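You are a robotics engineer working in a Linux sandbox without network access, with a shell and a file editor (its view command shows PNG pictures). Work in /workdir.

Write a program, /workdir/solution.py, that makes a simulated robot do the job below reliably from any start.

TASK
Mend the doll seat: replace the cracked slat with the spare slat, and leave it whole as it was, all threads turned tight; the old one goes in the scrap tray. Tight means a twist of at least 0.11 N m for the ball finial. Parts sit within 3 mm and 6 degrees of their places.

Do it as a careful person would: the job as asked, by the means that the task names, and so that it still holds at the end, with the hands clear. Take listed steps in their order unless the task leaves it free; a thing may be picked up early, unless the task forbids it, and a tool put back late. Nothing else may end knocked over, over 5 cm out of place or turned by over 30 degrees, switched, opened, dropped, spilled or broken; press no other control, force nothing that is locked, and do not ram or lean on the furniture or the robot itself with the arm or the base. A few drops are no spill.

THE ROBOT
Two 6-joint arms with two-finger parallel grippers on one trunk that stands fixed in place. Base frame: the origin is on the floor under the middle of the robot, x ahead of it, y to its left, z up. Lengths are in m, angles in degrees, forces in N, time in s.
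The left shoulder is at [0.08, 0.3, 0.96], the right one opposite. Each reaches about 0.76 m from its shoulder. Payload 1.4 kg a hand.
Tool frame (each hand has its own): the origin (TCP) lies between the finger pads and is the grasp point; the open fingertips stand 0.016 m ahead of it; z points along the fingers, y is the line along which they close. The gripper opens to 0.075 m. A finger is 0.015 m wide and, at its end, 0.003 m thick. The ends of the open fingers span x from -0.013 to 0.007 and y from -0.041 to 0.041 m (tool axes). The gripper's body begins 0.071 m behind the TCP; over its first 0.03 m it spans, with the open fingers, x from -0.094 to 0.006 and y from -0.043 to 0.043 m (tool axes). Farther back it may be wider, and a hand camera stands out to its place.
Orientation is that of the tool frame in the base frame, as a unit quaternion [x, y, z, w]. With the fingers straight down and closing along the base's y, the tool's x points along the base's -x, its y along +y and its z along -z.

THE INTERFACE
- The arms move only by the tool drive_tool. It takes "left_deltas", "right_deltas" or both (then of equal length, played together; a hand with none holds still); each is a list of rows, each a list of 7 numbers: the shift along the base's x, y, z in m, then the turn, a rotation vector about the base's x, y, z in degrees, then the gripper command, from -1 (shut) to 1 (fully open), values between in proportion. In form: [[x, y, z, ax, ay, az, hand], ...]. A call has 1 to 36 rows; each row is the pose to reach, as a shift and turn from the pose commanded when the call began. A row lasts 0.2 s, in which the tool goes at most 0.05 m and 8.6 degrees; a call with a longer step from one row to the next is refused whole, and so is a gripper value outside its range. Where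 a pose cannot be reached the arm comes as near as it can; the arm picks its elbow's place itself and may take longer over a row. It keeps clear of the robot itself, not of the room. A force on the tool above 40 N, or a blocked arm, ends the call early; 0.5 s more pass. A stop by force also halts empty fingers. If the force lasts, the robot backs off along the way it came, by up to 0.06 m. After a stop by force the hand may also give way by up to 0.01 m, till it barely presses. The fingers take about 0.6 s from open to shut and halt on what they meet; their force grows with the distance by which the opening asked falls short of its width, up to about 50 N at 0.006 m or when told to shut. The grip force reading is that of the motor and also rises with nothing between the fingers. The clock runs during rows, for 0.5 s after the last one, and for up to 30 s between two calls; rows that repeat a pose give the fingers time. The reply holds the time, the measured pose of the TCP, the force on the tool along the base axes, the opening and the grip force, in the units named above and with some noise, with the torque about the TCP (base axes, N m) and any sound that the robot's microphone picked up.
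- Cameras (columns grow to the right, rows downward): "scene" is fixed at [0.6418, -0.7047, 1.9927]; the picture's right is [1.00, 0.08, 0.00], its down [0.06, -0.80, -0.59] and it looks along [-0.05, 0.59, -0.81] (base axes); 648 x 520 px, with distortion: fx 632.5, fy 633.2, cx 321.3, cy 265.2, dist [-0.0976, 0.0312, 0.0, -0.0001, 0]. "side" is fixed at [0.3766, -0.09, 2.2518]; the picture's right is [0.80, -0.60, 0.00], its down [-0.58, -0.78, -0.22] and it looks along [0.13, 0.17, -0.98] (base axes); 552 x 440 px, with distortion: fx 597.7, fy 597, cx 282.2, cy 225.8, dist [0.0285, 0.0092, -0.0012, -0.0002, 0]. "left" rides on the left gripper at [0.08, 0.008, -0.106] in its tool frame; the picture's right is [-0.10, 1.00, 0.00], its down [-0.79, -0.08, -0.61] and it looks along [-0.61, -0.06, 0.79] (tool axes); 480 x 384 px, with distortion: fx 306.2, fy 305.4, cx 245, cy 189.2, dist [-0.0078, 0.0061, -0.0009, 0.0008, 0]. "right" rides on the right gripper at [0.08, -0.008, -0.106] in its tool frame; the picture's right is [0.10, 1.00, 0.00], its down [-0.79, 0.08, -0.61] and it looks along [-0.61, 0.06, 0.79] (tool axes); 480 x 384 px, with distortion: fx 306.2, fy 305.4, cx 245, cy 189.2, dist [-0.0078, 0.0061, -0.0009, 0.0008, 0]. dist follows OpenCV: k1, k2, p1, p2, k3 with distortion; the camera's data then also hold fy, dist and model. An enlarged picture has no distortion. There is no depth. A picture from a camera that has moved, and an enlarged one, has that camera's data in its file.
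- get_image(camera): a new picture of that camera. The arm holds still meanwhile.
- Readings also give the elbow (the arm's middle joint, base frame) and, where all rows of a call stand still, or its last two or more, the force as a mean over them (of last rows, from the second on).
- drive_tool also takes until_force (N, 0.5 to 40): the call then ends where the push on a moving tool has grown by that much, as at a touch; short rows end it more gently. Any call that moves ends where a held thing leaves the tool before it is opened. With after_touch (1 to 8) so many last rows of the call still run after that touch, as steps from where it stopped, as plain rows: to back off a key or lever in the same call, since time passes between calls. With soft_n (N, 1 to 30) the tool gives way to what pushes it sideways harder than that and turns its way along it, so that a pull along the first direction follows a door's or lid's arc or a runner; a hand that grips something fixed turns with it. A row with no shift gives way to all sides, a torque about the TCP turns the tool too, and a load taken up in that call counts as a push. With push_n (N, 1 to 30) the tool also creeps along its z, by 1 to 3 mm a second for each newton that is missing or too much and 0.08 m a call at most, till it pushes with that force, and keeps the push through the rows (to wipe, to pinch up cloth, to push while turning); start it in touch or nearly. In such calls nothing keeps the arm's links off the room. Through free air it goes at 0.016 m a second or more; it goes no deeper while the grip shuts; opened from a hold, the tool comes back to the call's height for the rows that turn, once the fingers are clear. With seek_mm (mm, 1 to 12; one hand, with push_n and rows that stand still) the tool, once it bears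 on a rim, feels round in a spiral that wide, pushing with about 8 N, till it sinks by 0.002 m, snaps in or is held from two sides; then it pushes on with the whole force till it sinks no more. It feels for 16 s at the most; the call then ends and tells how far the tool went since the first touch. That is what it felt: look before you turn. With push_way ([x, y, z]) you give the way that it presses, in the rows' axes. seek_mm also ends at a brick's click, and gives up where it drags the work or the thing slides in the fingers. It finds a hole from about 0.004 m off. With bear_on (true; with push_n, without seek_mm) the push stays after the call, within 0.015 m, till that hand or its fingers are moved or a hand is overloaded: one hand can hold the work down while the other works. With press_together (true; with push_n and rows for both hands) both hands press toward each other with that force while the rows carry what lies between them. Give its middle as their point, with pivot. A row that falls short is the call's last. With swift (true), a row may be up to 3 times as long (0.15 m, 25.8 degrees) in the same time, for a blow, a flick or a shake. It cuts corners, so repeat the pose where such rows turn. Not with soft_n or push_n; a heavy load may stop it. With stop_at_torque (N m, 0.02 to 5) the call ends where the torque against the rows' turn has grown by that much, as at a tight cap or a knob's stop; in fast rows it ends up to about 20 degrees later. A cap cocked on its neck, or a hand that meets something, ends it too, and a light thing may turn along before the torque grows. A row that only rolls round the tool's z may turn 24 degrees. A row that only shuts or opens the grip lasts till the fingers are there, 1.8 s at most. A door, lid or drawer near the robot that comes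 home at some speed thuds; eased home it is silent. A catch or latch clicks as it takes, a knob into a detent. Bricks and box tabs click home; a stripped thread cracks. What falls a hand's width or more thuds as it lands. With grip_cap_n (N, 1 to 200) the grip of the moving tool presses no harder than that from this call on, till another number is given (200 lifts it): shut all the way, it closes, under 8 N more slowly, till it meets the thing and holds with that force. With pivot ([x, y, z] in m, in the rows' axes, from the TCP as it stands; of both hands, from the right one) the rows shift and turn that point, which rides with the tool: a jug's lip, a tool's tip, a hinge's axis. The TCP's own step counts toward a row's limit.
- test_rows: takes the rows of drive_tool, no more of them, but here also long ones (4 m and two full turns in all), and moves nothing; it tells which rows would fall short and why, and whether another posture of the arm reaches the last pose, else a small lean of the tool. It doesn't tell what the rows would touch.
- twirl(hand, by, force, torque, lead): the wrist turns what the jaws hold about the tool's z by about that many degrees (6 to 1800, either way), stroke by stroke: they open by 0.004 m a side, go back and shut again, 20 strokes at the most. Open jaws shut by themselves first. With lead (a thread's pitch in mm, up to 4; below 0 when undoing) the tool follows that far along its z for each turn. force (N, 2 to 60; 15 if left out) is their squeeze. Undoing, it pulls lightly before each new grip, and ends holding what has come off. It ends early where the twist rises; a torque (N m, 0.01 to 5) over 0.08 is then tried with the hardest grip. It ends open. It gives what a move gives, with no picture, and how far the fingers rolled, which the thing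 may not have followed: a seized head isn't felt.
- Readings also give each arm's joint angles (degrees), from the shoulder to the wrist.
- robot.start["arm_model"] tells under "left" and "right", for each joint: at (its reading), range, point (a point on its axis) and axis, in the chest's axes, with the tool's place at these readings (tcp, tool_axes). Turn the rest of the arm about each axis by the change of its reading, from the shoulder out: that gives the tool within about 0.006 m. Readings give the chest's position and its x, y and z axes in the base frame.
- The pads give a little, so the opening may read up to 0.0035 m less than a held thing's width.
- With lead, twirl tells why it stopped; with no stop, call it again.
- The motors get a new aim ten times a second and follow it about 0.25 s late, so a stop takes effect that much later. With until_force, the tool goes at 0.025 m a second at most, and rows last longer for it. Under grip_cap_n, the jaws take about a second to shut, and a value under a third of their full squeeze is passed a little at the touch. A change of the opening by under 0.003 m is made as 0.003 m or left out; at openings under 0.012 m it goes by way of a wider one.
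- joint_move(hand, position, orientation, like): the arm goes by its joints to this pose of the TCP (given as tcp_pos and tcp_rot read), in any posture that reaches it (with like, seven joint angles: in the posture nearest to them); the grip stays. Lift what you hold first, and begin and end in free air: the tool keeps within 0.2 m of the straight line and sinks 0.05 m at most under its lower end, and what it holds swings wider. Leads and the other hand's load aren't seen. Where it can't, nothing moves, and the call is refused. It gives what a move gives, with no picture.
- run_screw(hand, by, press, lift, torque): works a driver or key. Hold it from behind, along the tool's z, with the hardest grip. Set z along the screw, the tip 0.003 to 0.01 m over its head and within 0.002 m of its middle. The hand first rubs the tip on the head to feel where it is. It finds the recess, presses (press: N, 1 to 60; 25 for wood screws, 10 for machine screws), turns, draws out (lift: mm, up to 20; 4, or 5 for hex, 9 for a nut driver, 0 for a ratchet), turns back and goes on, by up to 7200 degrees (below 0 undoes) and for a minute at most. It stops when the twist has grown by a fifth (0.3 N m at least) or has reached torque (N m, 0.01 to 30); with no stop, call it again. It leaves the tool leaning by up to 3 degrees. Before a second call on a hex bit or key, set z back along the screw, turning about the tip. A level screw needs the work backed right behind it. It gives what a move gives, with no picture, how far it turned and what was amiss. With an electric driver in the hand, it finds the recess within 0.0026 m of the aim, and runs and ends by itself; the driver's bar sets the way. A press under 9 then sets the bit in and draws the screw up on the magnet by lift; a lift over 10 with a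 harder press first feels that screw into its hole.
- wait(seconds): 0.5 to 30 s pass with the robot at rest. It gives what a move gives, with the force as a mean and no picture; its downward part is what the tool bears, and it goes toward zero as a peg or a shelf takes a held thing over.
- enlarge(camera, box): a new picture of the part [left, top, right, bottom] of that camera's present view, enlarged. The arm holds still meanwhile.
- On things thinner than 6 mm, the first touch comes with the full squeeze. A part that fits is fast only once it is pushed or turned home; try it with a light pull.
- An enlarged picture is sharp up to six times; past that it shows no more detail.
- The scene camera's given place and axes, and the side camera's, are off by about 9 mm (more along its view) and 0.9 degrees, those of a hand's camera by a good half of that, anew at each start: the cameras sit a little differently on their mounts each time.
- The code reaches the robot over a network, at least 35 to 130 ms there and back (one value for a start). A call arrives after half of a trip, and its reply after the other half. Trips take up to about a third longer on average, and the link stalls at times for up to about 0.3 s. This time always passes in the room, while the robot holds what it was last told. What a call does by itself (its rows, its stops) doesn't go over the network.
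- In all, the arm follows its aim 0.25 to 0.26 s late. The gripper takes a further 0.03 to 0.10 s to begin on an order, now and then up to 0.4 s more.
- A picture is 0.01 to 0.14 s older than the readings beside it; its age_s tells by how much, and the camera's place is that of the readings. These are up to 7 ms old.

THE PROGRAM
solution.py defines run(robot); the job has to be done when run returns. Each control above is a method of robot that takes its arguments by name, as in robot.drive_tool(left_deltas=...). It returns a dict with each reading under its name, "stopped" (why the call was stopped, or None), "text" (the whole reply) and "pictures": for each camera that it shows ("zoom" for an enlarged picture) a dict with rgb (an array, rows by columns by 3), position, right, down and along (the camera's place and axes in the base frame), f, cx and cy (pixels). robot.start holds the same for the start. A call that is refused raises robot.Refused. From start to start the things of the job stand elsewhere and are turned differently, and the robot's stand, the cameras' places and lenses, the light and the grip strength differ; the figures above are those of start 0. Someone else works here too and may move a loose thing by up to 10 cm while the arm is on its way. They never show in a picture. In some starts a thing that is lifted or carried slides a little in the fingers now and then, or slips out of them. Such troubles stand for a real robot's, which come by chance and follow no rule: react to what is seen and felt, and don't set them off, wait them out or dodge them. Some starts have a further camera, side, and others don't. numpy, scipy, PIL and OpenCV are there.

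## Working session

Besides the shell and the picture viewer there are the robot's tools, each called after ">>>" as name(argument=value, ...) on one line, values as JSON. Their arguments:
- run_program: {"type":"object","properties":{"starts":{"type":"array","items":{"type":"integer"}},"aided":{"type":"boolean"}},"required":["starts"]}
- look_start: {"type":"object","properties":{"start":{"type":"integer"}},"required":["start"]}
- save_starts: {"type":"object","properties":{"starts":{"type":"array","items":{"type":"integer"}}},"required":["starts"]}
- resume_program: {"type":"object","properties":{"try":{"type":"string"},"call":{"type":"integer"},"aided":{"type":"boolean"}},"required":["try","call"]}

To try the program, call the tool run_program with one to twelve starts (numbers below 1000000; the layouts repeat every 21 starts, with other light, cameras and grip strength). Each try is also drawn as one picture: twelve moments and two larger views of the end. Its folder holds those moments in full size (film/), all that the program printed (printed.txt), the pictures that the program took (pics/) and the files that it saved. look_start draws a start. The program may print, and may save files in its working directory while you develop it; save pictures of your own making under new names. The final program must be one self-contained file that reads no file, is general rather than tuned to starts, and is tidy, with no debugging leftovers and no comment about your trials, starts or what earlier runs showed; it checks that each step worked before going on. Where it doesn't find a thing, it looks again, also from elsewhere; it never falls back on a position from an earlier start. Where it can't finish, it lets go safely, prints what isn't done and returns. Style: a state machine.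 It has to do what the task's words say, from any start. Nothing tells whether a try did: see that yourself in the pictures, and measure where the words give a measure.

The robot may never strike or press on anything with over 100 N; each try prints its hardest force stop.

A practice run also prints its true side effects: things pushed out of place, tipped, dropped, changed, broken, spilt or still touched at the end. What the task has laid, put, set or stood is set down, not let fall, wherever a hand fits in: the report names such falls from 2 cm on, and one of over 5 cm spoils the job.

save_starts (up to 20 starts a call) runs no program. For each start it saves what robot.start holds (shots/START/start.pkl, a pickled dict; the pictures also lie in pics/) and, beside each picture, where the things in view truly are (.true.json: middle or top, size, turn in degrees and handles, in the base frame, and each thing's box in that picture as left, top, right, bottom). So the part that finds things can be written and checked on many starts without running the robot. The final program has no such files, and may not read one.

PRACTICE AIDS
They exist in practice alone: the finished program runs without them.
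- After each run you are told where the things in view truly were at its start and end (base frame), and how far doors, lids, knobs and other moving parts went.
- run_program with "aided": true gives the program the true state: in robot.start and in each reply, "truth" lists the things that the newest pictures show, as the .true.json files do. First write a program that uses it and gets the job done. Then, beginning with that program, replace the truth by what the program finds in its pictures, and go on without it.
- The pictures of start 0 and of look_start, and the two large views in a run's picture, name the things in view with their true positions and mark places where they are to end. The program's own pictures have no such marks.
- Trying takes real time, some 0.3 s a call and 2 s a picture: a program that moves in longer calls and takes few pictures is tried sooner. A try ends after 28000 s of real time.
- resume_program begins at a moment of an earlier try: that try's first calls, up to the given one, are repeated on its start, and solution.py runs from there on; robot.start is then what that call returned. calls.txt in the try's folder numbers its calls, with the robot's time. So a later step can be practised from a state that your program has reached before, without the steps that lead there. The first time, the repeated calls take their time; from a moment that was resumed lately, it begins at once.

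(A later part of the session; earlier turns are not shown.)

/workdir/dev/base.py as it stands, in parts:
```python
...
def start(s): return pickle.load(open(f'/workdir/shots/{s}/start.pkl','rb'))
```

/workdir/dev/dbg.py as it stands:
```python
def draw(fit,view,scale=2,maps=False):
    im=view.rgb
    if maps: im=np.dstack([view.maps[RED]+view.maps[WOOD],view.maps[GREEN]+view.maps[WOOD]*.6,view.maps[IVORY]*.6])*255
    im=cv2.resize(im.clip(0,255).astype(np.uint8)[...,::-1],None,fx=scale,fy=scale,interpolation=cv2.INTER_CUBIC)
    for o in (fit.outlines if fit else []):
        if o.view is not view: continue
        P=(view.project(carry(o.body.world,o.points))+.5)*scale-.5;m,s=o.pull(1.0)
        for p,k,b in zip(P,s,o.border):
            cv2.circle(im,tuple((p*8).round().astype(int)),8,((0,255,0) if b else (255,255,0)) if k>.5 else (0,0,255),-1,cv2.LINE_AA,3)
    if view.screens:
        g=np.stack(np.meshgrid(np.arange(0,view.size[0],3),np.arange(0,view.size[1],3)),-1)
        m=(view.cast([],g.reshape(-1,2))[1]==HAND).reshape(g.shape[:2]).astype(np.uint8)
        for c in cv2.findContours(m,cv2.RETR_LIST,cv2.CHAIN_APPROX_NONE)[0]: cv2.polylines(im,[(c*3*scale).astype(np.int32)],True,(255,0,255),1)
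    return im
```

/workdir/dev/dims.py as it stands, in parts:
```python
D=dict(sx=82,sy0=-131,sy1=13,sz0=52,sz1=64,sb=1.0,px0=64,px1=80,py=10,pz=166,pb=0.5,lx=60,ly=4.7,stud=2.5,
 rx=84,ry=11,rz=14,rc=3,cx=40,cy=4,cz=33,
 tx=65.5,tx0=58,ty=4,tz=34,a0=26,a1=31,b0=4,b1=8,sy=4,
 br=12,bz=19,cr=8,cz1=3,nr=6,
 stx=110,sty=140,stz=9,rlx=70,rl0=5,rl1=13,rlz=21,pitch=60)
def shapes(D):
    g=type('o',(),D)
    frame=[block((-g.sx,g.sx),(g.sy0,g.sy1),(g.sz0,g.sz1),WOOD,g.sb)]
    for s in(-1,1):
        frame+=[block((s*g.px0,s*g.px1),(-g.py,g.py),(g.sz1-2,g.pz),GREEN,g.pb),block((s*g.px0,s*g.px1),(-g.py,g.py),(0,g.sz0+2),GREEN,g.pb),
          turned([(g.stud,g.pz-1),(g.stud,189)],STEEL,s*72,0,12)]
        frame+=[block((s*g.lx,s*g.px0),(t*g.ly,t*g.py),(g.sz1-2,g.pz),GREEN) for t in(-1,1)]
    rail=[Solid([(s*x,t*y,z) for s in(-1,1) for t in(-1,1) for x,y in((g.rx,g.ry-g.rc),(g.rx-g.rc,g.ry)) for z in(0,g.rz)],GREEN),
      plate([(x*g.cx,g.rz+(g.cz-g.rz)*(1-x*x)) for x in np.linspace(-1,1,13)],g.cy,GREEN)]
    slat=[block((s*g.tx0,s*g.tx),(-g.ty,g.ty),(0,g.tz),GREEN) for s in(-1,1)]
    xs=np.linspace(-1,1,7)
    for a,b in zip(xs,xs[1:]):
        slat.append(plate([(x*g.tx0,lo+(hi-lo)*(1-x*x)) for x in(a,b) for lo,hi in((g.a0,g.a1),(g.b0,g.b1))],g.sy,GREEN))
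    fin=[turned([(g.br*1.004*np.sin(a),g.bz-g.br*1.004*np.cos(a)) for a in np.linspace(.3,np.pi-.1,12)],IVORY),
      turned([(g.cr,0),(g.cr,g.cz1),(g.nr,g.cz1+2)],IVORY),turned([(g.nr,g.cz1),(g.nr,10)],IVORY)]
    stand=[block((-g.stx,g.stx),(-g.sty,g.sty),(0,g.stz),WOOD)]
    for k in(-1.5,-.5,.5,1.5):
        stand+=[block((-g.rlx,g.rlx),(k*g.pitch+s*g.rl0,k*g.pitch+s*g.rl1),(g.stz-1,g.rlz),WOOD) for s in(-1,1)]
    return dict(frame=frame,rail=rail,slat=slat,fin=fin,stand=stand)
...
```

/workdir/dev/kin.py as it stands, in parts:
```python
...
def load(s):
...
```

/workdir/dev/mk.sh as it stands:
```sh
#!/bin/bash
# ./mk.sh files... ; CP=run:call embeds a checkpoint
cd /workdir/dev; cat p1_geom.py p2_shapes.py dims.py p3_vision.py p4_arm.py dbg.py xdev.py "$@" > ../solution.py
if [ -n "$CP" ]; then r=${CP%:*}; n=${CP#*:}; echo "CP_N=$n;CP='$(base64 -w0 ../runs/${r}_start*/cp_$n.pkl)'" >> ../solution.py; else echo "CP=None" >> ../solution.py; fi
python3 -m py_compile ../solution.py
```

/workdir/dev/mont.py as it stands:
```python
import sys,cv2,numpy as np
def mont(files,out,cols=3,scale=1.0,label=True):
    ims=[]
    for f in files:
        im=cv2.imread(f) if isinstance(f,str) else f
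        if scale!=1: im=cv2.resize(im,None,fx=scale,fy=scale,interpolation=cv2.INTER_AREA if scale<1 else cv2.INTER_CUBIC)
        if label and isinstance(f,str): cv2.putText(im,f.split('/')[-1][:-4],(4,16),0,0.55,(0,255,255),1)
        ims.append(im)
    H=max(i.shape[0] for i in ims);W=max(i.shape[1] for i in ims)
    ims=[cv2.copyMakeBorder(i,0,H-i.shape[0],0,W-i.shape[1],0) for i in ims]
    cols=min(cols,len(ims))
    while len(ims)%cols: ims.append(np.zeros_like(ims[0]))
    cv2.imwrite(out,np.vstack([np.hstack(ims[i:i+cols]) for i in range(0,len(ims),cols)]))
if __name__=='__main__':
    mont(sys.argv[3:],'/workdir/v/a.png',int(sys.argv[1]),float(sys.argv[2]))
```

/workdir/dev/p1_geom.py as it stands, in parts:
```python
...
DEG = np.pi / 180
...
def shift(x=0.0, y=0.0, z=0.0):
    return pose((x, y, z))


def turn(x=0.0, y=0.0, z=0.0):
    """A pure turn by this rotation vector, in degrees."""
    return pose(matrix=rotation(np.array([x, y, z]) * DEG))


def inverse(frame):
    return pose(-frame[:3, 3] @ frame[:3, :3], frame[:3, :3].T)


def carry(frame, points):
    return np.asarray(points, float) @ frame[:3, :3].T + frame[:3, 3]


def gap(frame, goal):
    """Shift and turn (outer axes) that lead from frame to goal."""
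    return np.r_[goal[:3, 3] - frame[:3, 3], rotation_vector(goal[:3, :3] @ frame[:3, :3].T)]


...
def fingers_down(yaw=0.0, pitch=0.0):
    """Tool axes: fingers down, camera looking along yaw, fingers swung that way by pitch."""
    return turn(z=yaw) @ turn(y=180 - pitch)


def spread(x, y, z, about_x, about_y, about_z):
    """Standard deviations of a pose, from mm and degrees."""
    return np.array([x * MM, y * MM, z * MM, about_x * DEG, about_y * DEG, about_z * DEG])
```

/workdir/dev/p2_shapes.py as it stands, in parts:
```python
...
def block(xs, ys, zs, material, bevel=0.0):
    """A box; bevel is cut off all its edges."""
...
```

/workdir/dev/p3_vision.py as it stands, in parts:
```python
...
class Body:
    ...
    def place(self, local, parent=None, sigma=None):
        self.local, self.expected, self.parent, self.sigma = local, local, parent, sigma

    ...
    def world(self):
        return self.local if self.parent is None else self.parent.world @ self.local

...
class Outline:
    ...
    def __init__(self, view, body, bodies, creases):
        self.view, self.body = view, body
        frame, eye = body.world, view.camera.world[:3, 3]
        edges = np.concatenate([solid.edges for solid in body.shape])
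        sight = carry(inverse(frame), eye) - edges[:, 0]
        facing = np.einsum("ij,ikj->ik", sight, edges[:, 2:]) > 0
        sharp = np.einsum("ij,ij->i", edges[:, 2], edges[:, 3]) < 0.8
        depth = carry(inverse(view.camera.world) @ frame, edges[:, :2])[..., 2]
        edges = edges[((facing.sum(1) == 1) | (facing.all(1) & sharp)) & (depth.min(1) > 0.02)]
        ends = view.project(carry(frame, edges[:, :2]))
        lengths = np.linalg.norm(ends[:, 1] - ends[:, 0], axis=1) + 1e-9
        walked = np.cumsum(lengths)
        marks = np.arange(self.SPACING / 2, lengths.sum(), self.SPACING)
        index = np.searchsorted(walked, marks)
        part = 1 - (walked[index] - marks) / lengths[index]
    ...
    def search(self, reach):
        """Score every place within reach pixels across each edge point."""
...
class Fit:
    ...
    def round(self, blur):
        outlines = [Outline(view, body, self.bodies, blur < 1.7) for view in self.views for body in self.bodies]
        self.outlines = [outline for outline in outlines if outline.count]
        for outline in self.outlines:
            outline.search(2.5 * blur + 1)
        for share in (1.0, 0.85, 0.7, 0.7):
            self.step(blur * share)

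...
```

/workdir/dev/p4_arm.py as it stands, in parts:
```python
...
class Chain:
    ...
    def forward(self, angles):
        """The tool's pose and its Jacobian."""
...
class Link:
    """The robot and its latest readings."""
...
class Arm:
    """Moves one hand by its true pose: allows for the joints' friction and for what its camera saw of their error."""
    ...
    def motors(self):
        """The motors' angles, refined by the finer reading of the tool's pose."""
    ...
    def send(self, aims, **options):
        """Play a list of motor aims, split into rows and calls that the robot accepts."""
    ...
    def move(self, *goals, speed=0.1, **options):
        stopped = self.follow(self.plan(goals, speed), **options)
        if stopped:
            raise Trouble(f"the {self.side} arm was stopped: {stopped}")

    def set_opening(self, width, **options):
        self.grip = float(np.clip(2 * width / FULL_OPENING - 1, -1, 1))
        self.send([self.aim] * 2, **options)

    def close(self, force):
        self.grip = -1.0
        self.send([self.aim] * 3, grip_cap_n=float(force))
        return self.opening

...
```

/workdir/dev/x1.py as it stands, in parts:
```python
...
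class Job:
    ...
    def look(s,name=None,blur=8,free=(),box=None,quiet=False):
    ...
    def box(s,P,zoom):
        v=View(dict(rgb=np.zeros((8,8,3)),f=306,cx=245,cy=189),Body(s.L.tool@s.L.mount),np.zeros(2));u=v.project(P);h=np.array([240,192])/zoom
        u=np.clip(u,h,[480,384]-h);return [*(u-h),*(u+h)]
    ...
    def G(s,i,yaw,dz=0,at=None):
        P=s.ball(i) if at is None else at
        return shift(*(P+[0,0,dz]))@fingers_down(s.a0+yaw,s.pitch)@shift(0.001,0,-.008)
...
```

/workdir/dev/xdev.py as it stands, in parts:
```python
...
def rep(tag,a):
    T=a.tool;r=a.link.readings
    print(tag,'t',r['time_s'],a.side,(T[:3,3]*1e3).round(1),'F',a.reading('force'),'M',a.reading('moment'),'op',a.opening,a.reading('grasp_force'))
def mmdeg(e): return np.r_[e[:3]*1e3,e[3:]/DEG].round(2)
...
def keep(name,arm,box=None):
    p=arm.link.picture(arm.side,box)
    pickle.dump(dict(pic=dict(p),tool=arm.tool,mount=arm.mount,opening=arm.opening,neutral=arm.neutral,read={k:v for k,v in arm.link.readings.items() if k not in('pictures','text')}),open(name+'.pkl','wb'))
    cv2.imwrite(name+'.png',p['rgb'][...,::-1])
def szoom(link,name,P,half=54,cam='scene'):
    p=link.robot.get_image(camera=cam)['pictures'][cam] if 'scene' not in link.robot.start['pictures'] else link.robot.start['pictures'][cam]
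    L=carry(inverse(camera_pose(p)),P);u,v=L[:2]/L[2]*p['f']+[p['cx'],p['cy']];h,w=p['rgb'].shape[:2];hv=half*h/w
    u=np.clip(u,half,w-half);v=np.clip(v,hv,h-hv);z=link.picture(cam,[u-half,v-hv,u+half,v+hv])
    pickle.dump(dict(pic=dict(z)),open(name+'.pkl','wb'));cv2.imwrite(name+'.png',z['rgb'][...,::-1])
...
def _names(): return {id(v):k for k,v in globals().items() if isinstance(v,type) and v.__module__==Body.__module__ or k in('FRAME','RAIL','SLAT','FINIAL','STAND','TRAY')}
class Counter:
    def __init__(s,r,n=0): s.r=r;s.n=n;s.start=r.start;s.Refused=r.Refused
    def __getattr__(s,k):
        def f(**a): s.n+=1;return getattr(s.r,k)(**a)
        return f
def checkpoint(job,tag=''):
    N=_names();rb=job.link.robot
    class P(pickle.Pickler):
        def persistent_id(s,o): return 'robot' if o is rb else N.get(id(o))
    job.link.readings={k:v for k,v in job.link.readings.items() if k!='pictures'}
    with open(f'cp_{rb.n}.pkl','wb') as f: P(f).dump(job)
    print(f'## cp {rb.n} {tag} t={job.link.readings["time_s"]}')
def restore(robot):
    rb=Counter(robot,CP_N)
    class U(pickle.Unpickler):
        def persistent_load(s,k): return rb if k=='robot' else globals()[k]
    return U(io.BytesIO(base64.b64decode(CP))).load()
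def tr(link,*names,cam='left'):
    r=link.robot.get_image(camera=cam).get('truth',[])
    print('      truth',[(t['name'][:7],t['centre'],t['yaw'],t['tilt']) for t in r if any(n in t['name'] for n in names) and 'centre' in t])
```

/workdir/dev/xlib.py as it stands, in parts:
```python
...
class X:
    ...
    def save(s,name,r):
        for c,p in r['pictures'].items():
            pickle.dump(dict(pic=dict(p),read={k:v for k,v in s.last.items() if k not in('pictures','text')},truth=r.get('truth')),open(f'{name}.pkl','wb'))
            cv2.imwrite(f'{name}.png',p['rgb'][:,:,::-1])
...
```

View /workdir/v/a.png

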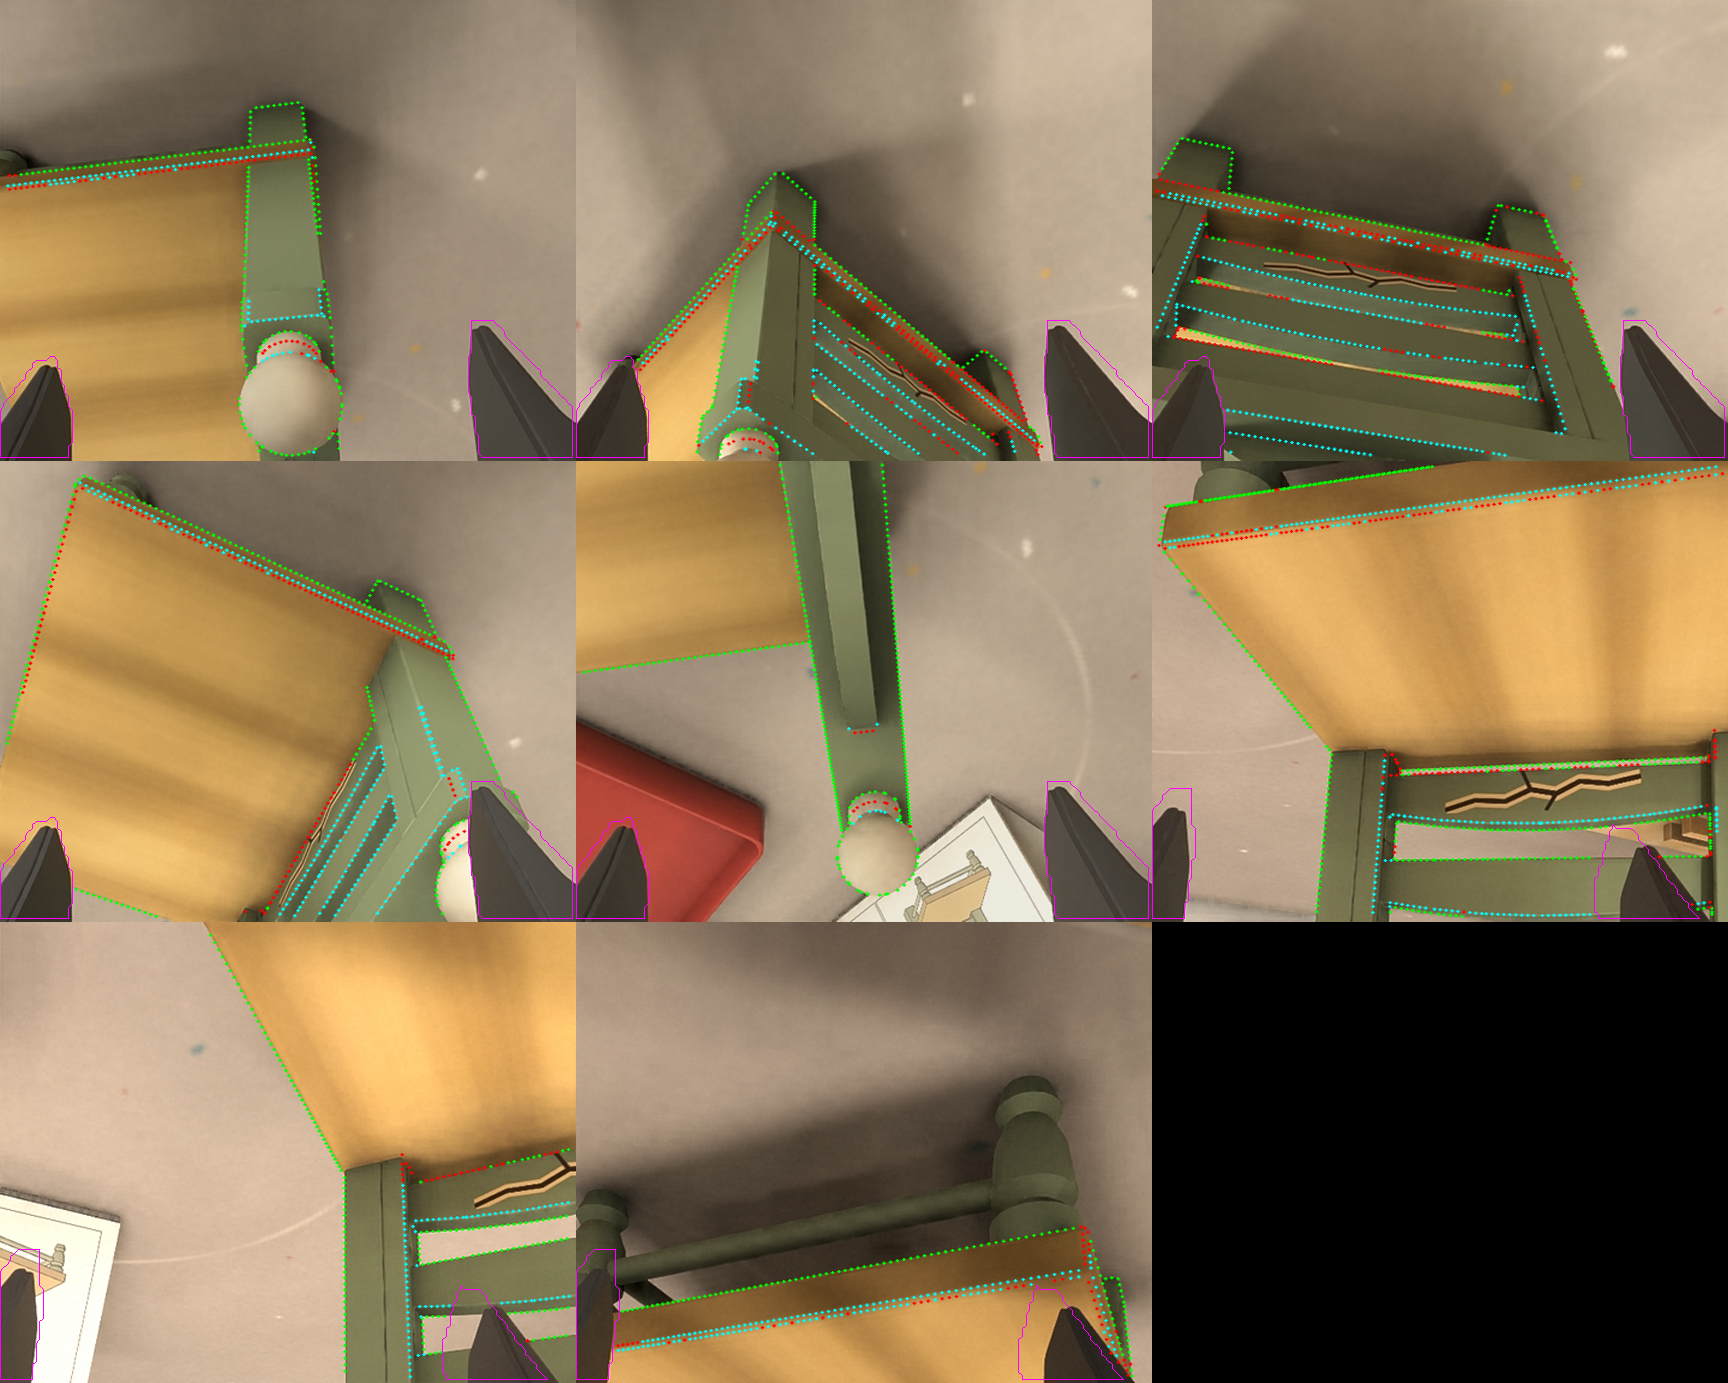

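```bash
cd /workdir/dev; python3 - <<'E'
s=open('dims.py').read()
s=s.replace("px0=64,px1=80,py=10,pz=166,pb=0.5,lx=60,ly=4.7","px0=66,px1=80,py=10.9,pz=166,pb=0.0,lx=58.1,ly=4.6")
s=s.replace("rc=3,cx=40","rc=2,cx=41.5").replace("tx0=58,ty=4,tz=34,a0=26,a1=31,b0=4,b1=8","tx0=57.7,ty=4,tz=34,a0=24.4,a1=29.5,b0=8.7,b1=8.7").replace("br=12,bz=19,cr=8,cz1=3","br=11.9,bz=19.1,cr=7.9,cz1=4.4")
s=s.replace("block((s*g.px0,s*g.px1),(-g.py,g.py),(0,g.sz0+2)","block((s*g.lx,s*g.px1),(-g.py,g.py),(0,g.sz0+2)")
s=s.replace("(g.nr,g.cz1+2)]","(g.nr,g.cz1+1.5)]")
open('dims.py','w').write(s)
s=open('p3_vision.py').read()
s=s.replace("edges[:, 2], edges[:, 3]) < 0.8","edges[:, 2], edges[:, 3]) < 0.6")
open('p3_vision.py','w').write(s)
s=open('xdev.py').read()
s=s.replace("        def f(**a): s.n+=1;return getattr(s.r,k)(**a)\n","        def f(**a):\n            s.n+=1;t=time.time();r=getattr(s.r,k)(**a);e=PROF.setdefault(k,[0,0]);e[0]+=1;e[1]+=round(time.time()-t,1);return r\n")
s=s.replace("class Counter:","PROF={}\nclass Counter:")
open('xdev.py','w').write(s)
E
cat > e10.py <<'E'
def run(robot):
    j=restore(robot);t0=time.time();L=j.L;f=j.fin[0];w=j.w
    f.place(inverse(L.tool)@shift(*carry(L.tool,[-.001,0,.027])),j.tool)
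    sg=spread(2,2,2,2,2,.1)
    j.look('a0',free=[(f,sg)])
    for k in range(2):
        j.look(f'a{k+1}',free=[(f,sg)],box=j.box(f.world[:3,3],3),blur=10)
        print('fin in chair',mmdeg(gap(np.eye(4),inverse(j.ch.world)@f.world)));tr(j.link,'finial','frame')
        if k==0:
            stud=carry(j.ch.world,[-.072,0,.193]);L.move(shift(*(stud-f.world[:3,3]))@L.tool,speed=.02);j.look()
    stud=carry(j.ch.world,[-.072,0,.184]);L.move(shift(*(stud-f.world[:3,3]))@L.tool,speed=.02,rest=2);rep('down',L)
    j.look('a3',free=[(f,sg)]);print('fin in chair',mmdeg(gap(np.eye(4),inverse(j.ch.world)@f.world)));tr(j.link,'finial','frame')
    T=L.tool;c=shift(*f.world[:3,3]);push=np.array([0,0,-3.])
    L.move(*[c@turn(z=-a)@inverse(c)@T for a in(85,170)],push=push);tr(j.link,'finial','frame')
    f.place(shift(-.072,0,.1855),j.ch);G=lambda y,dz=0:j.G(0,y,dz)
    L.set_opening(.036);tr(j.link,'finial','frame');L.move(G(0),G(w))
    for k in range(14):
        j.look(f'b{k}',free=[(f,spread(.2,.2,2,1,1,.1))],blur=6);print('  off',mmdeg(gap(L.tool,G(w))))
        if f.local[2,3]<.1808: break
        L.close(20);L.move(G(0,-.0002),G(-w,-.0004),push=push);tr(j.link,'finial','frame')
        L.set_opening(.036);L.move(G(0),G(w))
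    checkpoint(j,'nearly');print(time.time()-t0,PROF)
E
CP=013:100 ./mk.sh x1.py e10.py
```

```text
(no output)
```

>>> resume_program(try="013_start8", call=100, aided=true)

```text
start 8: the program ran to its end; ended at 528 s after 99 calls; force stops 0; side effects: none; picture: runs/014_start8/film.png
truly, at the start (base frame, m): doll seat frame middle [0.371, 0.044, 0.815], turned -8.0 degrees; spare slat middle [0.217, 0.318, 0.746], turned -47.0 degrees; back slat middle [0.379, 0.103, 0.835], turned -8.0 degrees; back slat middle [0.379, 0.103, 0.869], turned -8.0 degrees; top rail middle [0.379, 0.103, 0.903], turned -8.0 degrees; ball finial middle [0.308, 0.113, 0.916], turned -8.0 degrees; ball finial middle [0.451, 0.092, 0.916], turned -8.0 degrees; cracked slat middle [0.379, 0.103, 0.801], turned -8.0 degrees; scrap top [0.601, -0.12, 0.724], turned -50.0 degrees; slat stand middle [0.239, 0.339, 0.73], turned -47.0 degrees; scrap tray middle [0.601, -0.12, 0.737], turned -50.0 degrees
truly, at the end (base frame, m): doll seat frame middle [0.357, 0.053, 0.815], turned 1.0 degrees; spare slat middle [0.217, 0.318, 0.746], turned -47.0 degrees; back slat middle [0.356, 0.112, 0.835], turned 1.0 degrees; back slat middle [0.356, 0.112, 0.869], turned 1.0 degrees; top rail middle [0.356, 0.112, 0.903], turned 1.0 degrees; ball finial middle [0.336, 0.226, 0.732], turned 23.0 degrees; ball finial middle [0.428, 0.114, 0.916], turned 1.0 degrees; cracked slat middle [0.356, 0.112, 0.801], turned 1.0 degrees; scrap top [0.601, -0.12, 0.724], turned -50.0 degrees; slat stand middle [0.239, 0.339, 0.73], turned -47.0 degrees; scrap tray middle [0.601, -0.12, 0.737], turned -50.0 degrees
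)]
look err [ 0.49 -0.45 -0.14 -1.    0.47 -0.89] chair [361.7 114.1] 1.8 [  0.96 114.  ] [array([-71.99,   0.06, 189.47,  -0.53,   0.21,  -0.  ])]
  off [-0.32 -0.01 -0.13 -0.03 -0.12 -0.17]
      truth [('doll se', [0.357, 0.053, 0.815], 1.0, 0), ('ball fi', [0.336, 0.226, 0.732], 23.0, 75), ('ball fi', [0.428, 0.114, 0.916], 1.0, 0)]
look err [ 0.52 -0.48 -0.07 -1.05  0.69 -0.93] chair [361.5 113.8] 1.8 [  0.97 116.  ] [array([-71.99,   0.07, 189.54,  -0.61,   0.18,  -0.  ])]
  off [-0.17  0.37  0.63 -0.05  0.08  0.17]
      truth [('doll se', [0.357, 0.053, 0.815], 1.0, 0), ('ball fi', [0.336, 0.226, 0.732], 23.0, 75), ('ball fi', [0.428, 0.114, 0.916], 1.0, 0)]
look err [ 0.49 -0.46 -0.13 -0.99  0.49 -0.93] chair [361.7 114.1] 1.9 [  0.96 114.  ] [array([-72.  ,   0.05, 188.76,  -0.79,   0.31,  -0.  ])]
  off [ 0.31  0.31 -0.52  0.01  0.04  0.05]
      truth [('doll se', [0.357, 0.053, 0.815], 1.0, 0), ('ball fi', [0.336, 0.226, 0.732], 23.0, 75), ('ball fi', [0.428, 0.114, 0.916], 1.0, 0)]
look err [ 0.58 -0.46 -0.13 -1.    0.73 -0.86] chair [361.4 113.8] 1.8 [  0.97 114.  ] [array([-72.  ,   0.06, 189.18,  -0.89,   0.36,  -0.  ])]
  off [-0.06 -0.17  0.92  0.02  0.2   0.02]
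      truth [('doll se', [0.357, 0.053, 0.815], 1.0, 0), ('ball fi', [0.336, 0.226, 0.732], 23.0, 75), ('ball fi', [0.428, 0.114, 0.916], 1.0, 0)]
look err [ 0.51 -0.49 -0.06 -1.07  0.5  -0.9 ] chair [361.6 114.2] 1.8 [  0.97 115.  ] [array([-72.02,   0.05, 188.47,  -1.05,   0.46,  -0.  ])]
  off [ 0.68 -0.66 -0.85 -0.05 -0.08  0.  ]
      truth [('doll se', [0.357, 0.053, 0.815], 1.0, 0), ('ball fi', [0.336, 0.226, 0.732], 23.0, 75), ('ball fi', [0.428, 0.114, 0.916], 1.0, 0)]
look err [ 0.56 -0.41 -0.12 -1.    0.71 -0.87] chair [361.3 113.8] 1.8 [  0.97 116.  ] [array([-72.01,   0.06, 188.93,  -1.16,   0.57,  -0.  ])]
  off [-0.39  0.11  0.91 -0.11 -0.02  0.01]
      truth [('doll se', [0.357, 0.053, 0.815], 1.0, 0), ('ball fi', [0.336, 0.226, 0.732], 23.0, 75), ('ball fi', [0.428, 0.114, 0.916], 1.0, 0)]
look err [ 0.52 -0.38 -0.17 -0.96  0.52 -0.89] chair [361.5 114.1] 1.8 [  0.97 116.  ] [array([-72.  ,   0.07, 189.1 ,  -1.26,   0.55,  -0.  ])]
  off [-0.2  -0.57 -0.55 -0.03 -0.08  0.13]
      truth [('doll se', [0.357, 0.053, 0.815], 1.0, 0), ('ball fi', [0.336, 0.226, 0.732], 23.0, 75), ('ball fi', [0.428, 0.114, 0.916], 1.0, 0)]
## cp 199 nearly t=528.2
213.18383026123047 {'get_image': [36, 23.400000000000002], 'enlarge': [2, 1.6], 'drive_tool': [61, 182.70000000000002]}
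```

```bash
cd /workdir; head -22 runs/014_start8/printed.txt | cut -c1-200; cd dev; python3 mont.py 3 1 ../runs/014_start8/{a1,a2,a3}.png
```

```text
look err [ 0.53 -0.65  0.35 -1.58  0.59 -0.94] chair [361.8 114.9] 1.8 [  0.98 109.  ] [array([  -1.19,   -0.14,   24.85,   72.71, -162.76,    0.04])]
look err [ 0.42 -0.21  0.37 -1.71  0.38 -1.21] chair [360.9 115.6] 3.5 [ 0.77 17.  ] [array([  -0.18,   -0.17,   23.13,   73.14, -163.7 ,    0.85])]
fin in chair [-71.78  -1.32 201.66  -0.83  -0.11  -3.58]
      truth [('doll se', [0.357, 0.053, 0.815], 1.0, 0), ('ball fi', [0.284, 0.109, 0.94], 34.0, 1), ('ball fi', [0.428, 0.114, 0.916], 1.0, 0)]
look err [ 0.43 -0.82  0.56 -1.59  0.56 -0.89] chair [362.3 115. ] 1.9 [  0.98 112.  ] []
look err [ 0.42 -0.26 -0.09 -1.07  0.42 -1.26] chair [362.2 115.8] 3.1 [ 1. 21.] [array([  -0.13,   -0.15,   23.08,   73.1 , -163.62,    0.9 ])]
fin in chair [-73.52   0.13 195.19  -0.77  -0.12  -3.52]
      truth [('doll se', [0.357, 0.053, 0.815], 1.0, 0), ('ball fi', [0.283, 0.111, 0.931], 34.0, 1), ('ball fi', [0.428, 0.114, 0.916], 1.0, 0)]
down t 257.3 left [287.6 113.  931.4] F [0.1, -3.1, 9.5] M [0.18, 0.01, 0.08] op 0.0229 21.9
look err [ 0.41 -1.01  0.6  -1.62  0.5  -0.89] chair [362.3 115.1] 1.9 [  0.97 114.  ] [array([  -0.29,   -0.06,   23.19,   73.14, -163.69,    1.06])]
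fin in chair [-74.79   1.31 188.5   -0.84  -0.29  -2.46]
      truth [('doll se', [0.357, 0.053, 0.815], 1.0, 0), ('ball fi', [0.282, 0.113, 0.925], 33.0, 1), ('ball fi', [0.428, 0.114, 0.916], 1.0, 0)]
      truth [('doll se', [0.357, 0.053, 0.815], 1.0, 0), ('ball fi', [0.29, 0.11, 0.925], -136.0, 1), ('ball fi', [0.428, 0.114, 0.916], 1.0, 0)]
      truth [('doll se', [0.357, 0.053, 0.815], 1.0, 0), ('ball fi', [0.339, 0.218, 0.732], 92.0, 75), ('ball fi', [0.428, 0.114, 0.916], 1.0, 0)]
look err [ 0.53 -0.75  0.39 -1.47  0.77 -0.89] chair [362.  114.4] 1.9 [  0.97 115.  ] [array([-71.99,   0.02, 186.76,  -0.05,  -0.02,  -0.  ])]
  off [-1.54  0.3   1.08  0.05  0.3   0.41]
      truth [('doll se', [0.357, 0.053, 0.815], 1.0, 0), ('ball fi', [0.336, 0.226, 0.732], 23.0, 75), ('ball fi', [0.428, 0.114, 0.916], 1.0, 0)]
look err [ 0.46 -0.61  0.16 -1.23  0.51 -0.87] chair [362.1 114.4] 1.9 [  0.98 118.  ] [array([-71.97,   0.03, 187.8 ,  -0.05,  -0.06,   0.  ])]
  off [-0.82  0.54  0.65  0.24  0.26  0.21]
      truth [('doll se', [0.357, 0.053, 0.815], 1.0, 0), ('ball fi', [0.336, 0.226, 0.732], 23.0, 75), ('ball fi', [0.428, 0.114, 0.916], 1.0, 0)]
look err [ 0.54 -0.66  0.15 -1.26  0.78 -0.91] chair [361.7 114. ] 1.8 [  0.98 116.  ] [array([-71.98,   0.04, 187.84,  -0.08,  -0.09,   0.  ])]
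  off [-0.03 -0.76  0.32  0.18  0.48  0.15]
```

```bash
cd /workdir/dev; cat > e11.py <<'E'
def run(robot):
    link=Link(Counter(robot));L=Arm(link,'left');rng=np.random.default_rng(len(robot.start['text']));log=[]
    for T in(shift(.36,.12,.925)@fingers_down(-10),shift(.53,.25,.93)@fingers_down(30,25)):
        L.move(shift(z=.03)@T,T);mid=L.lag.mean(0);half=(L.lag[0]-L.lag[1])/2;home=L.motors()
        L.send([home+mid]*2)
        for k in range(50):
            q=L.motors();sg=np.where(np.abs(q-home)>.7*DEG,np.sign(home-q),rng.choice([-1,1],6))
            A=sg*rng.uniform(.9,2.4,6)*half
            L.send([q+mid+A,q+mid]);log.append(np.r_[A/DEG,(L.motors()-q)/DEG,link.readings['time_s']])
        print(mid/DEG,half/DEG)
    np.save('log.npy',log);print(PROF)
E
./mk.sh e11.py
```

```text
(no output)
```

>>> run_program(starts=[8,3,12,17], aided=true)

```text
start 8: the program ran to its end; ended at 116 s after 104 calls; force stops 0; side effects: none; picture: runs/015_start8/film.png
truly, at the start (base frame, m): doll seat frame middle [0.371, 0.044, 0.815], turned -8.0 degrees; spare slat middle [0.217, 0.318, 0.746], turned -47.0 degrees; back slat middle [0.379, 0.103, 0.835], turned -8.0 degrees; back slat middle [0.379, 0.103, 0.869], turned -8.0 degrees; top rail middle [0.379, 0.103, 0.903], turned -8.0 degrees; ball finial middle [0.308, 0.113, 0.916], turned -8.0 degrees; ball finial middle [0.451, 0.092, 0.916], turned -8.0 degrees; cracked slat middle [0.379, 0.103, 0.801], turned -8.0 degrees; scrap top [0.601, -0.12, 0.724], turned -50.0 degrees; slat stand middle [0.239, 0.339, 0.73], turned -47.0 degrees; scrap tray middle [0.601, -0.12, 0.737], turned -50.0 degrees
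truly, at the end (base frame, m): doll seat frame middle [0.369, 0.048, 0.815], turned -12.0 degrees; spare slat middle [0.217, 0.318, 0.746], turned -47.0 degrees; back slat middle [0.381, 0.105, 0.835], turned -12.0 degrees; back slat middle [0.382, 0.105, 0.869], turned -12.0 degrees; top rail middle [0.382, 0.105, 0.903], turned -12.0 degrees; ball finial middle [0.311, 0.12, 0.916], turned -12.0 degrees; ball finial middle [0.452, 0.09, 0.916], turned -12.0 degrees; cracked slat middle [0.381, 0.105, 0.801], turned -12.0 degrees; scrap top [0.601, -0.12, 0.724], turned -50.0 degrees; scrap tray middle [0.601, -0.12, 0.737], turned -50.0 degrees; slat stand middle [0.239, 0.339, 0.73], turned -47.0 degrees; doll seat leaflet middle [0.822, 0.017, 0.853], turned -55.0 degrees
[-0.08 -0.36 -0.04 -0.08  0.   -0.02] [0.42 1.34 1.16 1.23 1.   0.83]
[-0.07 -0.36  0.13 -0.23 -0.03 -0.06] [0.41 1.34 1.33 1.38 0.97 0.79]
{'drive_tool': [104, 105.50000000000001]}

start 3: the program ran to its end; ended at 114 s after 104 calls; force stops 0; side effects: none; picture: runs/015_start3/film.png
truly, at the start (base frame, m): doll seat frame middle [0.446, 0.089, 0.815], turned -19.0 degrees; spare slat middle [0.291, 0.289, 0.746], turned -40.0 degrees; back slat middle [0.465, 0.145, 0.835], turned -19.0 degrees; back slat middle [0.465, 0.145, 0.869], turned -19.0 degrees; top rail middle [0.465, 0.145, 0.903], turned -19.0 degrees; ball finial middle [0.396, 0.168, 0.916], turned -19.0 degrees; ball finial middle [0.533, 0.122, 0.916], turned -19.0 degrees; cracked slat middle [0.465, 0.145, 0.801], turned -19.0 degrees; scrap top [0.737, -0.176, 0.724], turned -66.0 degrees; slat stand middle [0.311, 0.312, 0.73], turned -40.0 degrees; scrap tray middle [0.737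, -0.176, 0.737], turned -66.0 degrees
truly, at the end (base frame, m): doll seat frame middle [0.447, 0.053, 0.815], turned -4.0 degrees; spare slat middle [0.291, 0.289, 0.746], turned -40.0 degrees; back slat middle [0.451, 0.111, 0.835], turned -4.0 degrees; back slat middle [0.452, 0.111, 0.869], turned -4.0 degrees; top rail middle [0.451, 0.111, 0.903], turned -4.0 degrees; ball finial middle [0.379, 0.117, 0.916], turned -4.0 degrees; ball finial middle [0.523, 0.106, 0.916], turned -4.0 degrees; cracked slat middle [0.451, 0.111, 0.801], turned -4.0 degrees; scrap top [0.737, -0.176, 0.724], turned -66.0 degrees; slat stand middle [0.311, 0.312, 0.73], turned -40.0 degrees; scrap tray middle [0.737, -0.176, 0.737], turned -66.0 degrees
[-0.08 -0.26 -0.2   0.01  0.   -0.01] [0.42 1.44 1.   1.14 1.   0.84]
[-0.02 -0.26 -0.19 -0.05  0.01  0.01] [0.37 1.44 1.01 1.2  1.01 0.86]
{'drive_tool': [104, 115.3]}

start 12: the program ran to its end; ended at 108 s after 104 calls; force stops 0; side effects: none; picture: runs/015_start12/film.png
truly, at the start (base frame, m): doll seat frame middle [0.456, 0.121, 0.815], turned -70.0 degrees; spare slat middle [0.311, 0.411, 0.746], turned -58.0 degrees; back slat middle [0.512, 0.141, 0.835], turned -70.0 degrees; back slat middle [0.512, 0.141, 0.869], turned -70.0 degrees; top rail middle [0.512, 0.141, 0.903], turned -70.0 degrees; ball finial middle [0.487, 0.209, 0.916], turned -70.0 degrees; ball finial middle [0.537, 0.073, 0.916], turned -70.0 degrees; cracked slat middle [0.512, 0.141, 0.801], turned -70.0 degrees; scrap top [0.715, 0.013, 0.724], turned -45.0 degrees; slat stand middle [0.336, 0.427, 0.73], turned -58.0 degrees
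truly, at the end (base frame, m): doll seat frame middle [0.456, 0.121, 0.815], turned -70.0 degrees; spare slat middle [0.311, 0.411, 0.746], turned -58.0 degrees; back slat middle [0.512, 0.141, 0.835], turned -70.0 degrees; back slat middle [0.512, 0.141, 0.869], turned -70.0 degrees; top rail middle [0.512, 0.141, 0.903], turned -70.0 degrees; ball finial middle [0.487, 0.209, 0.916], turned -70.0 degrees; ball finial middle [0.537, 0.073, 0.916], turned -70.0 degrees; cracked slat middle [0.512, 0.141, 0.801], turned -70.0 degrees; scrap top [0.715, 0.013, 0.724], turned -45.0 degrees; slat stand middle [0.336, 0.427, 0.73], turned -58.0 degrees; scrap tray middle [0.715, 0.013, 0.737], turned -45.0 degrees
[-0.06 -0.28 -0.2   0.04  0.07 -0.  ] [0.44 1.42 1.   1.11 0.93 0.85]
[-0.03 -0.28 -0.37  0.05  0.09 -0.02] [0.41 1.42 0.83 1.1  0.95 0.83]
{'drive_tool': [104, 97.89999999999996]}

start 17: the program ran to its end; ended at 113 s after 104 calls; force stops 0; side effects: none; picture: runs/015_start17/film.png
truly, at the start (base frame, m): doll seat frame middle [0.468, 0.306, 0.815], turned -86.0 degrees; spare slat middle [0.21, 0.453, 0.746], turned -46.0 degrees; back slat middle [0.527, 0.311, 0.835], turned -86.0 degrees; back slat middle [0.527, 0.311, 0.869], turned -86.0 degrees; top rail middle [0.527, 0.311, 0.903], turned -86.0 degrees; ball finial middle [0.521, 0.382, 0.916], turned -86.0 degrees; ball finial middle [0.532, 0.239, 0.916], turned -86.0 degrees; cracked slat middle [0.527, 0.311, 0.801], turned -86.0 degrees; scrap top [0.654, 0.015, 0.724], turned -67.0 degrees; slat stand middle [0.231, 0.474, 0.73], turned -46.0 degrees; scrap tray middle [0.654, 0.015, 0.737], turned -67.0 degrees
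truly, at the end (base frame, m): doll seat frame middle [0.468, 0.306, 0.815], turned -86.0 degrees; spare slat middle [0.21, 0.453, 0.746], turned -46.0 degrees; back slat middle [0.527, 0.311, 0.835], turned -86.0 degrees; back slat middle [0.527, 0.311, 0.869], turned -86.0 degrees; top rail middle [0.527, 0.311, 0.903], turned -86.0 degrees; ball finial middle [0.521, 0.382, 0.916], turned -86.0 degrees; ball finial middle [0.532, 0.239, 0.916], turned -86.0 degrees; cracked slat middle [0.527, 0.311, 0.801], turned -86.0 degrees; scrap top [0.654, 0.015, 0.724], turned -67.0 degrees; scrap tray middle [0.654, 0.015, 0.737], turned -67.0 degrees; doll seat leaflet middle [0.909, 0.218, 0.853], turned -45.0 degrees; slat stand middle [0.231, 0.474, 0.73], turned -46.0 degrees
[-0.03 -0.28 -0.14 -0.02 -0.02 -0.04] [0.47 1.42 1.06 1.17 0.98 0.81]
[ 0.   -0.28 -0.1  -0.1  -0.   -0.01] [0.44 1.42 1.1  1.25 1.   0.84]
{'drive_tool': [104, 107.29999999999998]}
```

```bash
cd /workdir/dev; cat > plot.py <<'E'
import numpy as np,cv2
COL=[(0,0,255),(0,160,0),(255,0,0),(0,160,200),(200,0,200),(120,120,0),(0,0,0),(100,100,255)]
def scatter(series,title='',W=420,H=300,xr=None,yr=None,line=False):
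    im=np.full((H,W,3),255,np.uint8);X=np.concatenate([s[0] for s in series]);Y=np.concatenate([s[1] for s in series])
    xr=xr or(X.min(),X.max()+1e-9);yr=yr or(Y.min(),Y.max()+1e-9)
    px=lambda x,y:(int(35+(x-xr[0])/(xr[1]-xr[0])*(W-45)),int(H-20-(y-yr[0])/(yr[1]-yr[0])*(H-35)))
    def ticks(a,b):
        st=10**np.floor(np.log10((b-a)/3));st*=[k for k in(1,2,5,10) if (b-a)/(st*k)<=8][0];return np.arange(np.ceil(a/st),np.floor(b/st)+1)*st
    for t in ticks(*xr): cv2.line(im,px(t,yr[0]),px(t,yr[1]),(215,)*3);cv2.putText(im,f'{t:g}',(px(t,0)[0]-8,H-5),0,.35,0)
    for t in ticks(*yr): cv2.line(im,px(xr[0],t),px(xr[1],t),(215,)*3);cv2.putText(im,f'{t:.3g}',(1,px(0,t)[1]+3),0,.35,0)
    for i,(x,y) in enumerate(series):
        P=[px(a,b) for a,b in zip(x,y)]
        for p in P: cv2.circle(im,p,2,COL[i%8],-1)
        if line: cv2.polylines(im,[np.array(P)],False,COL[i%8])
    cv2.putText(im,title,(40,12),0,.45,0);return im
E
python3 - <<'E'
from plot import *;from mont import mont;import glob
Ls=[np.load(f) for f in sorted(glob.glob('../runs/01[5-8]*/log.npy'))]
mont([scatter([(l[h:h+50,j],l[h:h+50,6+j]) for l in Ls for h in(0,50)],f'j{j}',yr=(-1,1)) for j in range(6)],'../v/a.png',3)
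E
```

```text
(no output)
```

View /workdir/v/a.png

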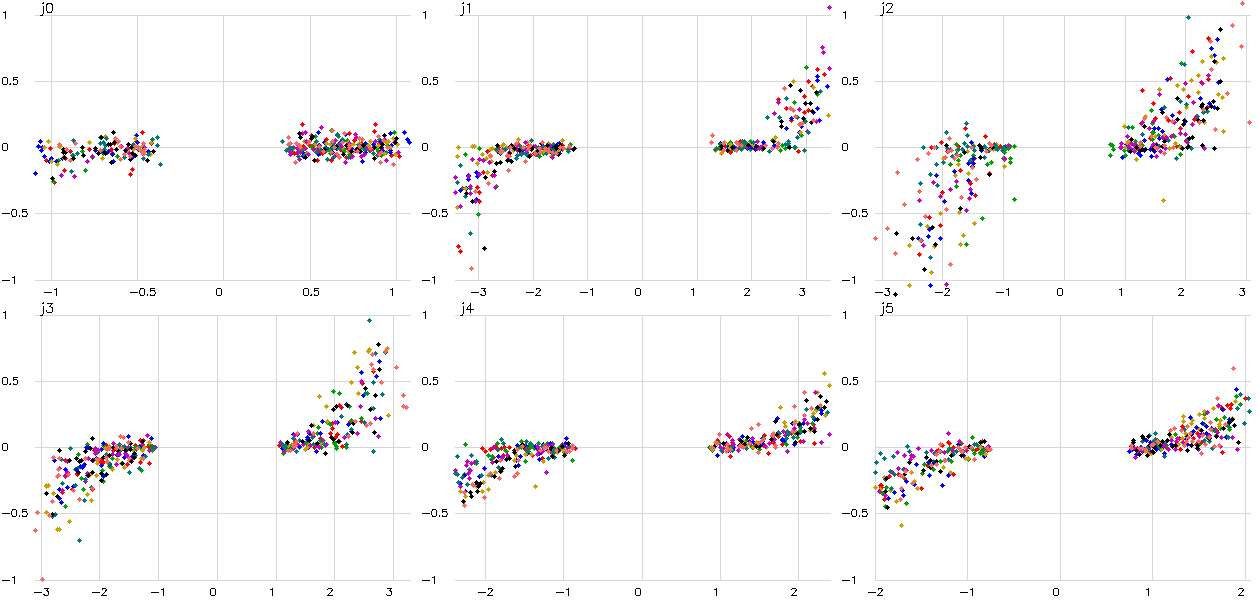

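```bash
cd /workdir/dev
cat > e12.py <<'E'
import re
def run(robot):
    link=Link(Counter(robot));L=Arm(link,'left');R=Arm(link,'right')
    def test(a,poses):
        b=a.chain.forward(a.aim)[0];rows=[[*map(float,g[:3]),*map(float,g[3:]/DEG),1.0] for g in(gap(b,p) for p in poses)]
        t=link.robot.test_rows(**{a.side+'_deltas':rows})['text'];m=re.search(r'short: row (\d+).*?\(row \d+: ([^;]*)',t);return (int(m[1])-1,m[2]) if m else(None,'')
    why={}
    for azm in(-10,20,50):
      for yaw in(-100,-70,-40,0,90):
        o=[]
        for z in(.76,.8,.84,.88,.93,.98):
            rs=np.arange(.34,.06,-.01);P=[shift(.06,.3,z)@turn(z=azm)@shift(r)@fingers_down(yaw,10) for r in rs]
            k,w=test(L,P);o.append(f'{rs[k]:.2f}{"abcdefgh"[why.setdefault(w,len(why))]}' if k is not None else ' ok  ')
        print(azm,yaw,*o)
    print(why)
    L.move(shift(.36,.2,1.0)@fingers_down(0,10));L.set_opening(.008)
    R.move(shift(.36,-.2,.95)@fingers_down(60,30),shift(.36,-.08,1.06)@fingers_down(85,62));keep('side',R)
    pickle.dump(dict(tool=L.tool),open('L.pkl','wb'));szoom(link,'sz',carry(L.tool,[0,0,-.1]),90)
    L.move(shift(.36,.2,1.0)@fingers_down(-90,0));keep('front',R);pickle.dump(dict(tool=L.tool),open('L2.pkl','wb'))
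E
./mk.sh e12.py
```

```text
(no output)
```

>>> run_program(starts=[17])

```text
start 17: the program ran to its end; ended at 23 s after 97 calls; force stops 0; side effects: none; picture: runs/016_start17/film.png
truly, at the start (base frame, m): doll seat frame middle [0.468, 0.306, 0.815], turned -86.0 degrees; spare slat middle [0.21, 0.453, 0.746], turned -46.0 degrees; back slat middle [0.527, 0.311, 0.835], turned -86.0 degrees; back slat middle [0.527, 0.311, 0.869], turned -86.0 degrees; top rail middle [0.527, 0.311, 0.903], turned -86.0 degrees; ball finial middle [0.521, 0.382, 0.916], turned -86.0 degrees; ball finial middle [0.532, 0.239, 0.916], turned -86.0 degrees; cracked slat middle [0.527, 0.311, 0.801], turned -86.0 degrees; scrap top [0.654, 0.015, 0.724], turned -67.0 degrees; slat stand middle [0.231, 0.474, 0.73], turned -46.0 degrees; scrap tray middle [0.654, 0.015, 0.737], turned -67.0 degrees
truly, at the end (base frame, m): doll seat frame middle [0.468, 0.306, 0.815], turned -86.0 degrees; spare slat middle [0.21, 0.453, 0.746], turned -46.0 degrees; back slat middle [0.527, 0.311, 0.835], turned -86.0 degrees; back slat middle [0.527, 0.311, 0.869], turned -86.0 degrees; top rail middle [0.527, 0.311, 0.903], turned -86.0 degrees; ball finial middle [0.521, 0.382, 0.916], turned -86.0 degrees; ball finial middle [0.532, 0.239, 0.916], turned -86.0 degrees; cracked slat middle [0.527, 0.311, 0.801], turned -86.0 degrees; scrap top [0.654, 0.015, 0.724], turned -67.0 degrees; slat stand middle [0.231, 0.474, 0.73], turned -46.0 degrees; scrap tray middle [0.654, 0.015, 0.737], turned -67.0 degrees
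-10 -100 0.19a 0.18a 0.15a 0.13a 0.12a 0.11b
-10 -70 0.16a 0.16a 0.15a 0.12a 0.12a 0.10a
-10 -40 0.17a 0.16a 0.14a 0.10a 0.10a 0.08a
-10 0 0.21a 0.15a 0.18a 0.18a 0.15a 0.06a
-10 90 0.16a 0.16a 0.15a 0.12a 0.12a 0.10b
20 -100 0.17a 0.17a 0.16a 0.13a 0.12a 0.11b
20 -70 0.17a 0.17a 0.15a 0.12a 0.12a 0.10a
20 -40 0.22a 0.14a 0.13a 0.10a 0.10a 0.08a
20 0 0.22a 0.16a 0.18a 0.18a 0.15a 0.06a
20 90 0.19a 0.19a 0.16a 0.13a 0.12a 0.10b
50 -100 0.22a 0.22a 0.21a 0.13a 0.12a 0.11b
50 -70 0.21a 0.21a 0.19a 0.12a 0.12a 0.10a
50 -40 0.19a 0.17a 0.16a 0.10a 0.10a 0.08a
50 0 0.27a 0.16a 0.18a 0.18a 0.15a 0.06a
50 90 0.22a 0.22a 0.21a 0.13a 0.12a 0.10b
{"the arm would meet the robot's body": 0, 'joint 4 at its end (1 is at the shoulder)': 1}
```

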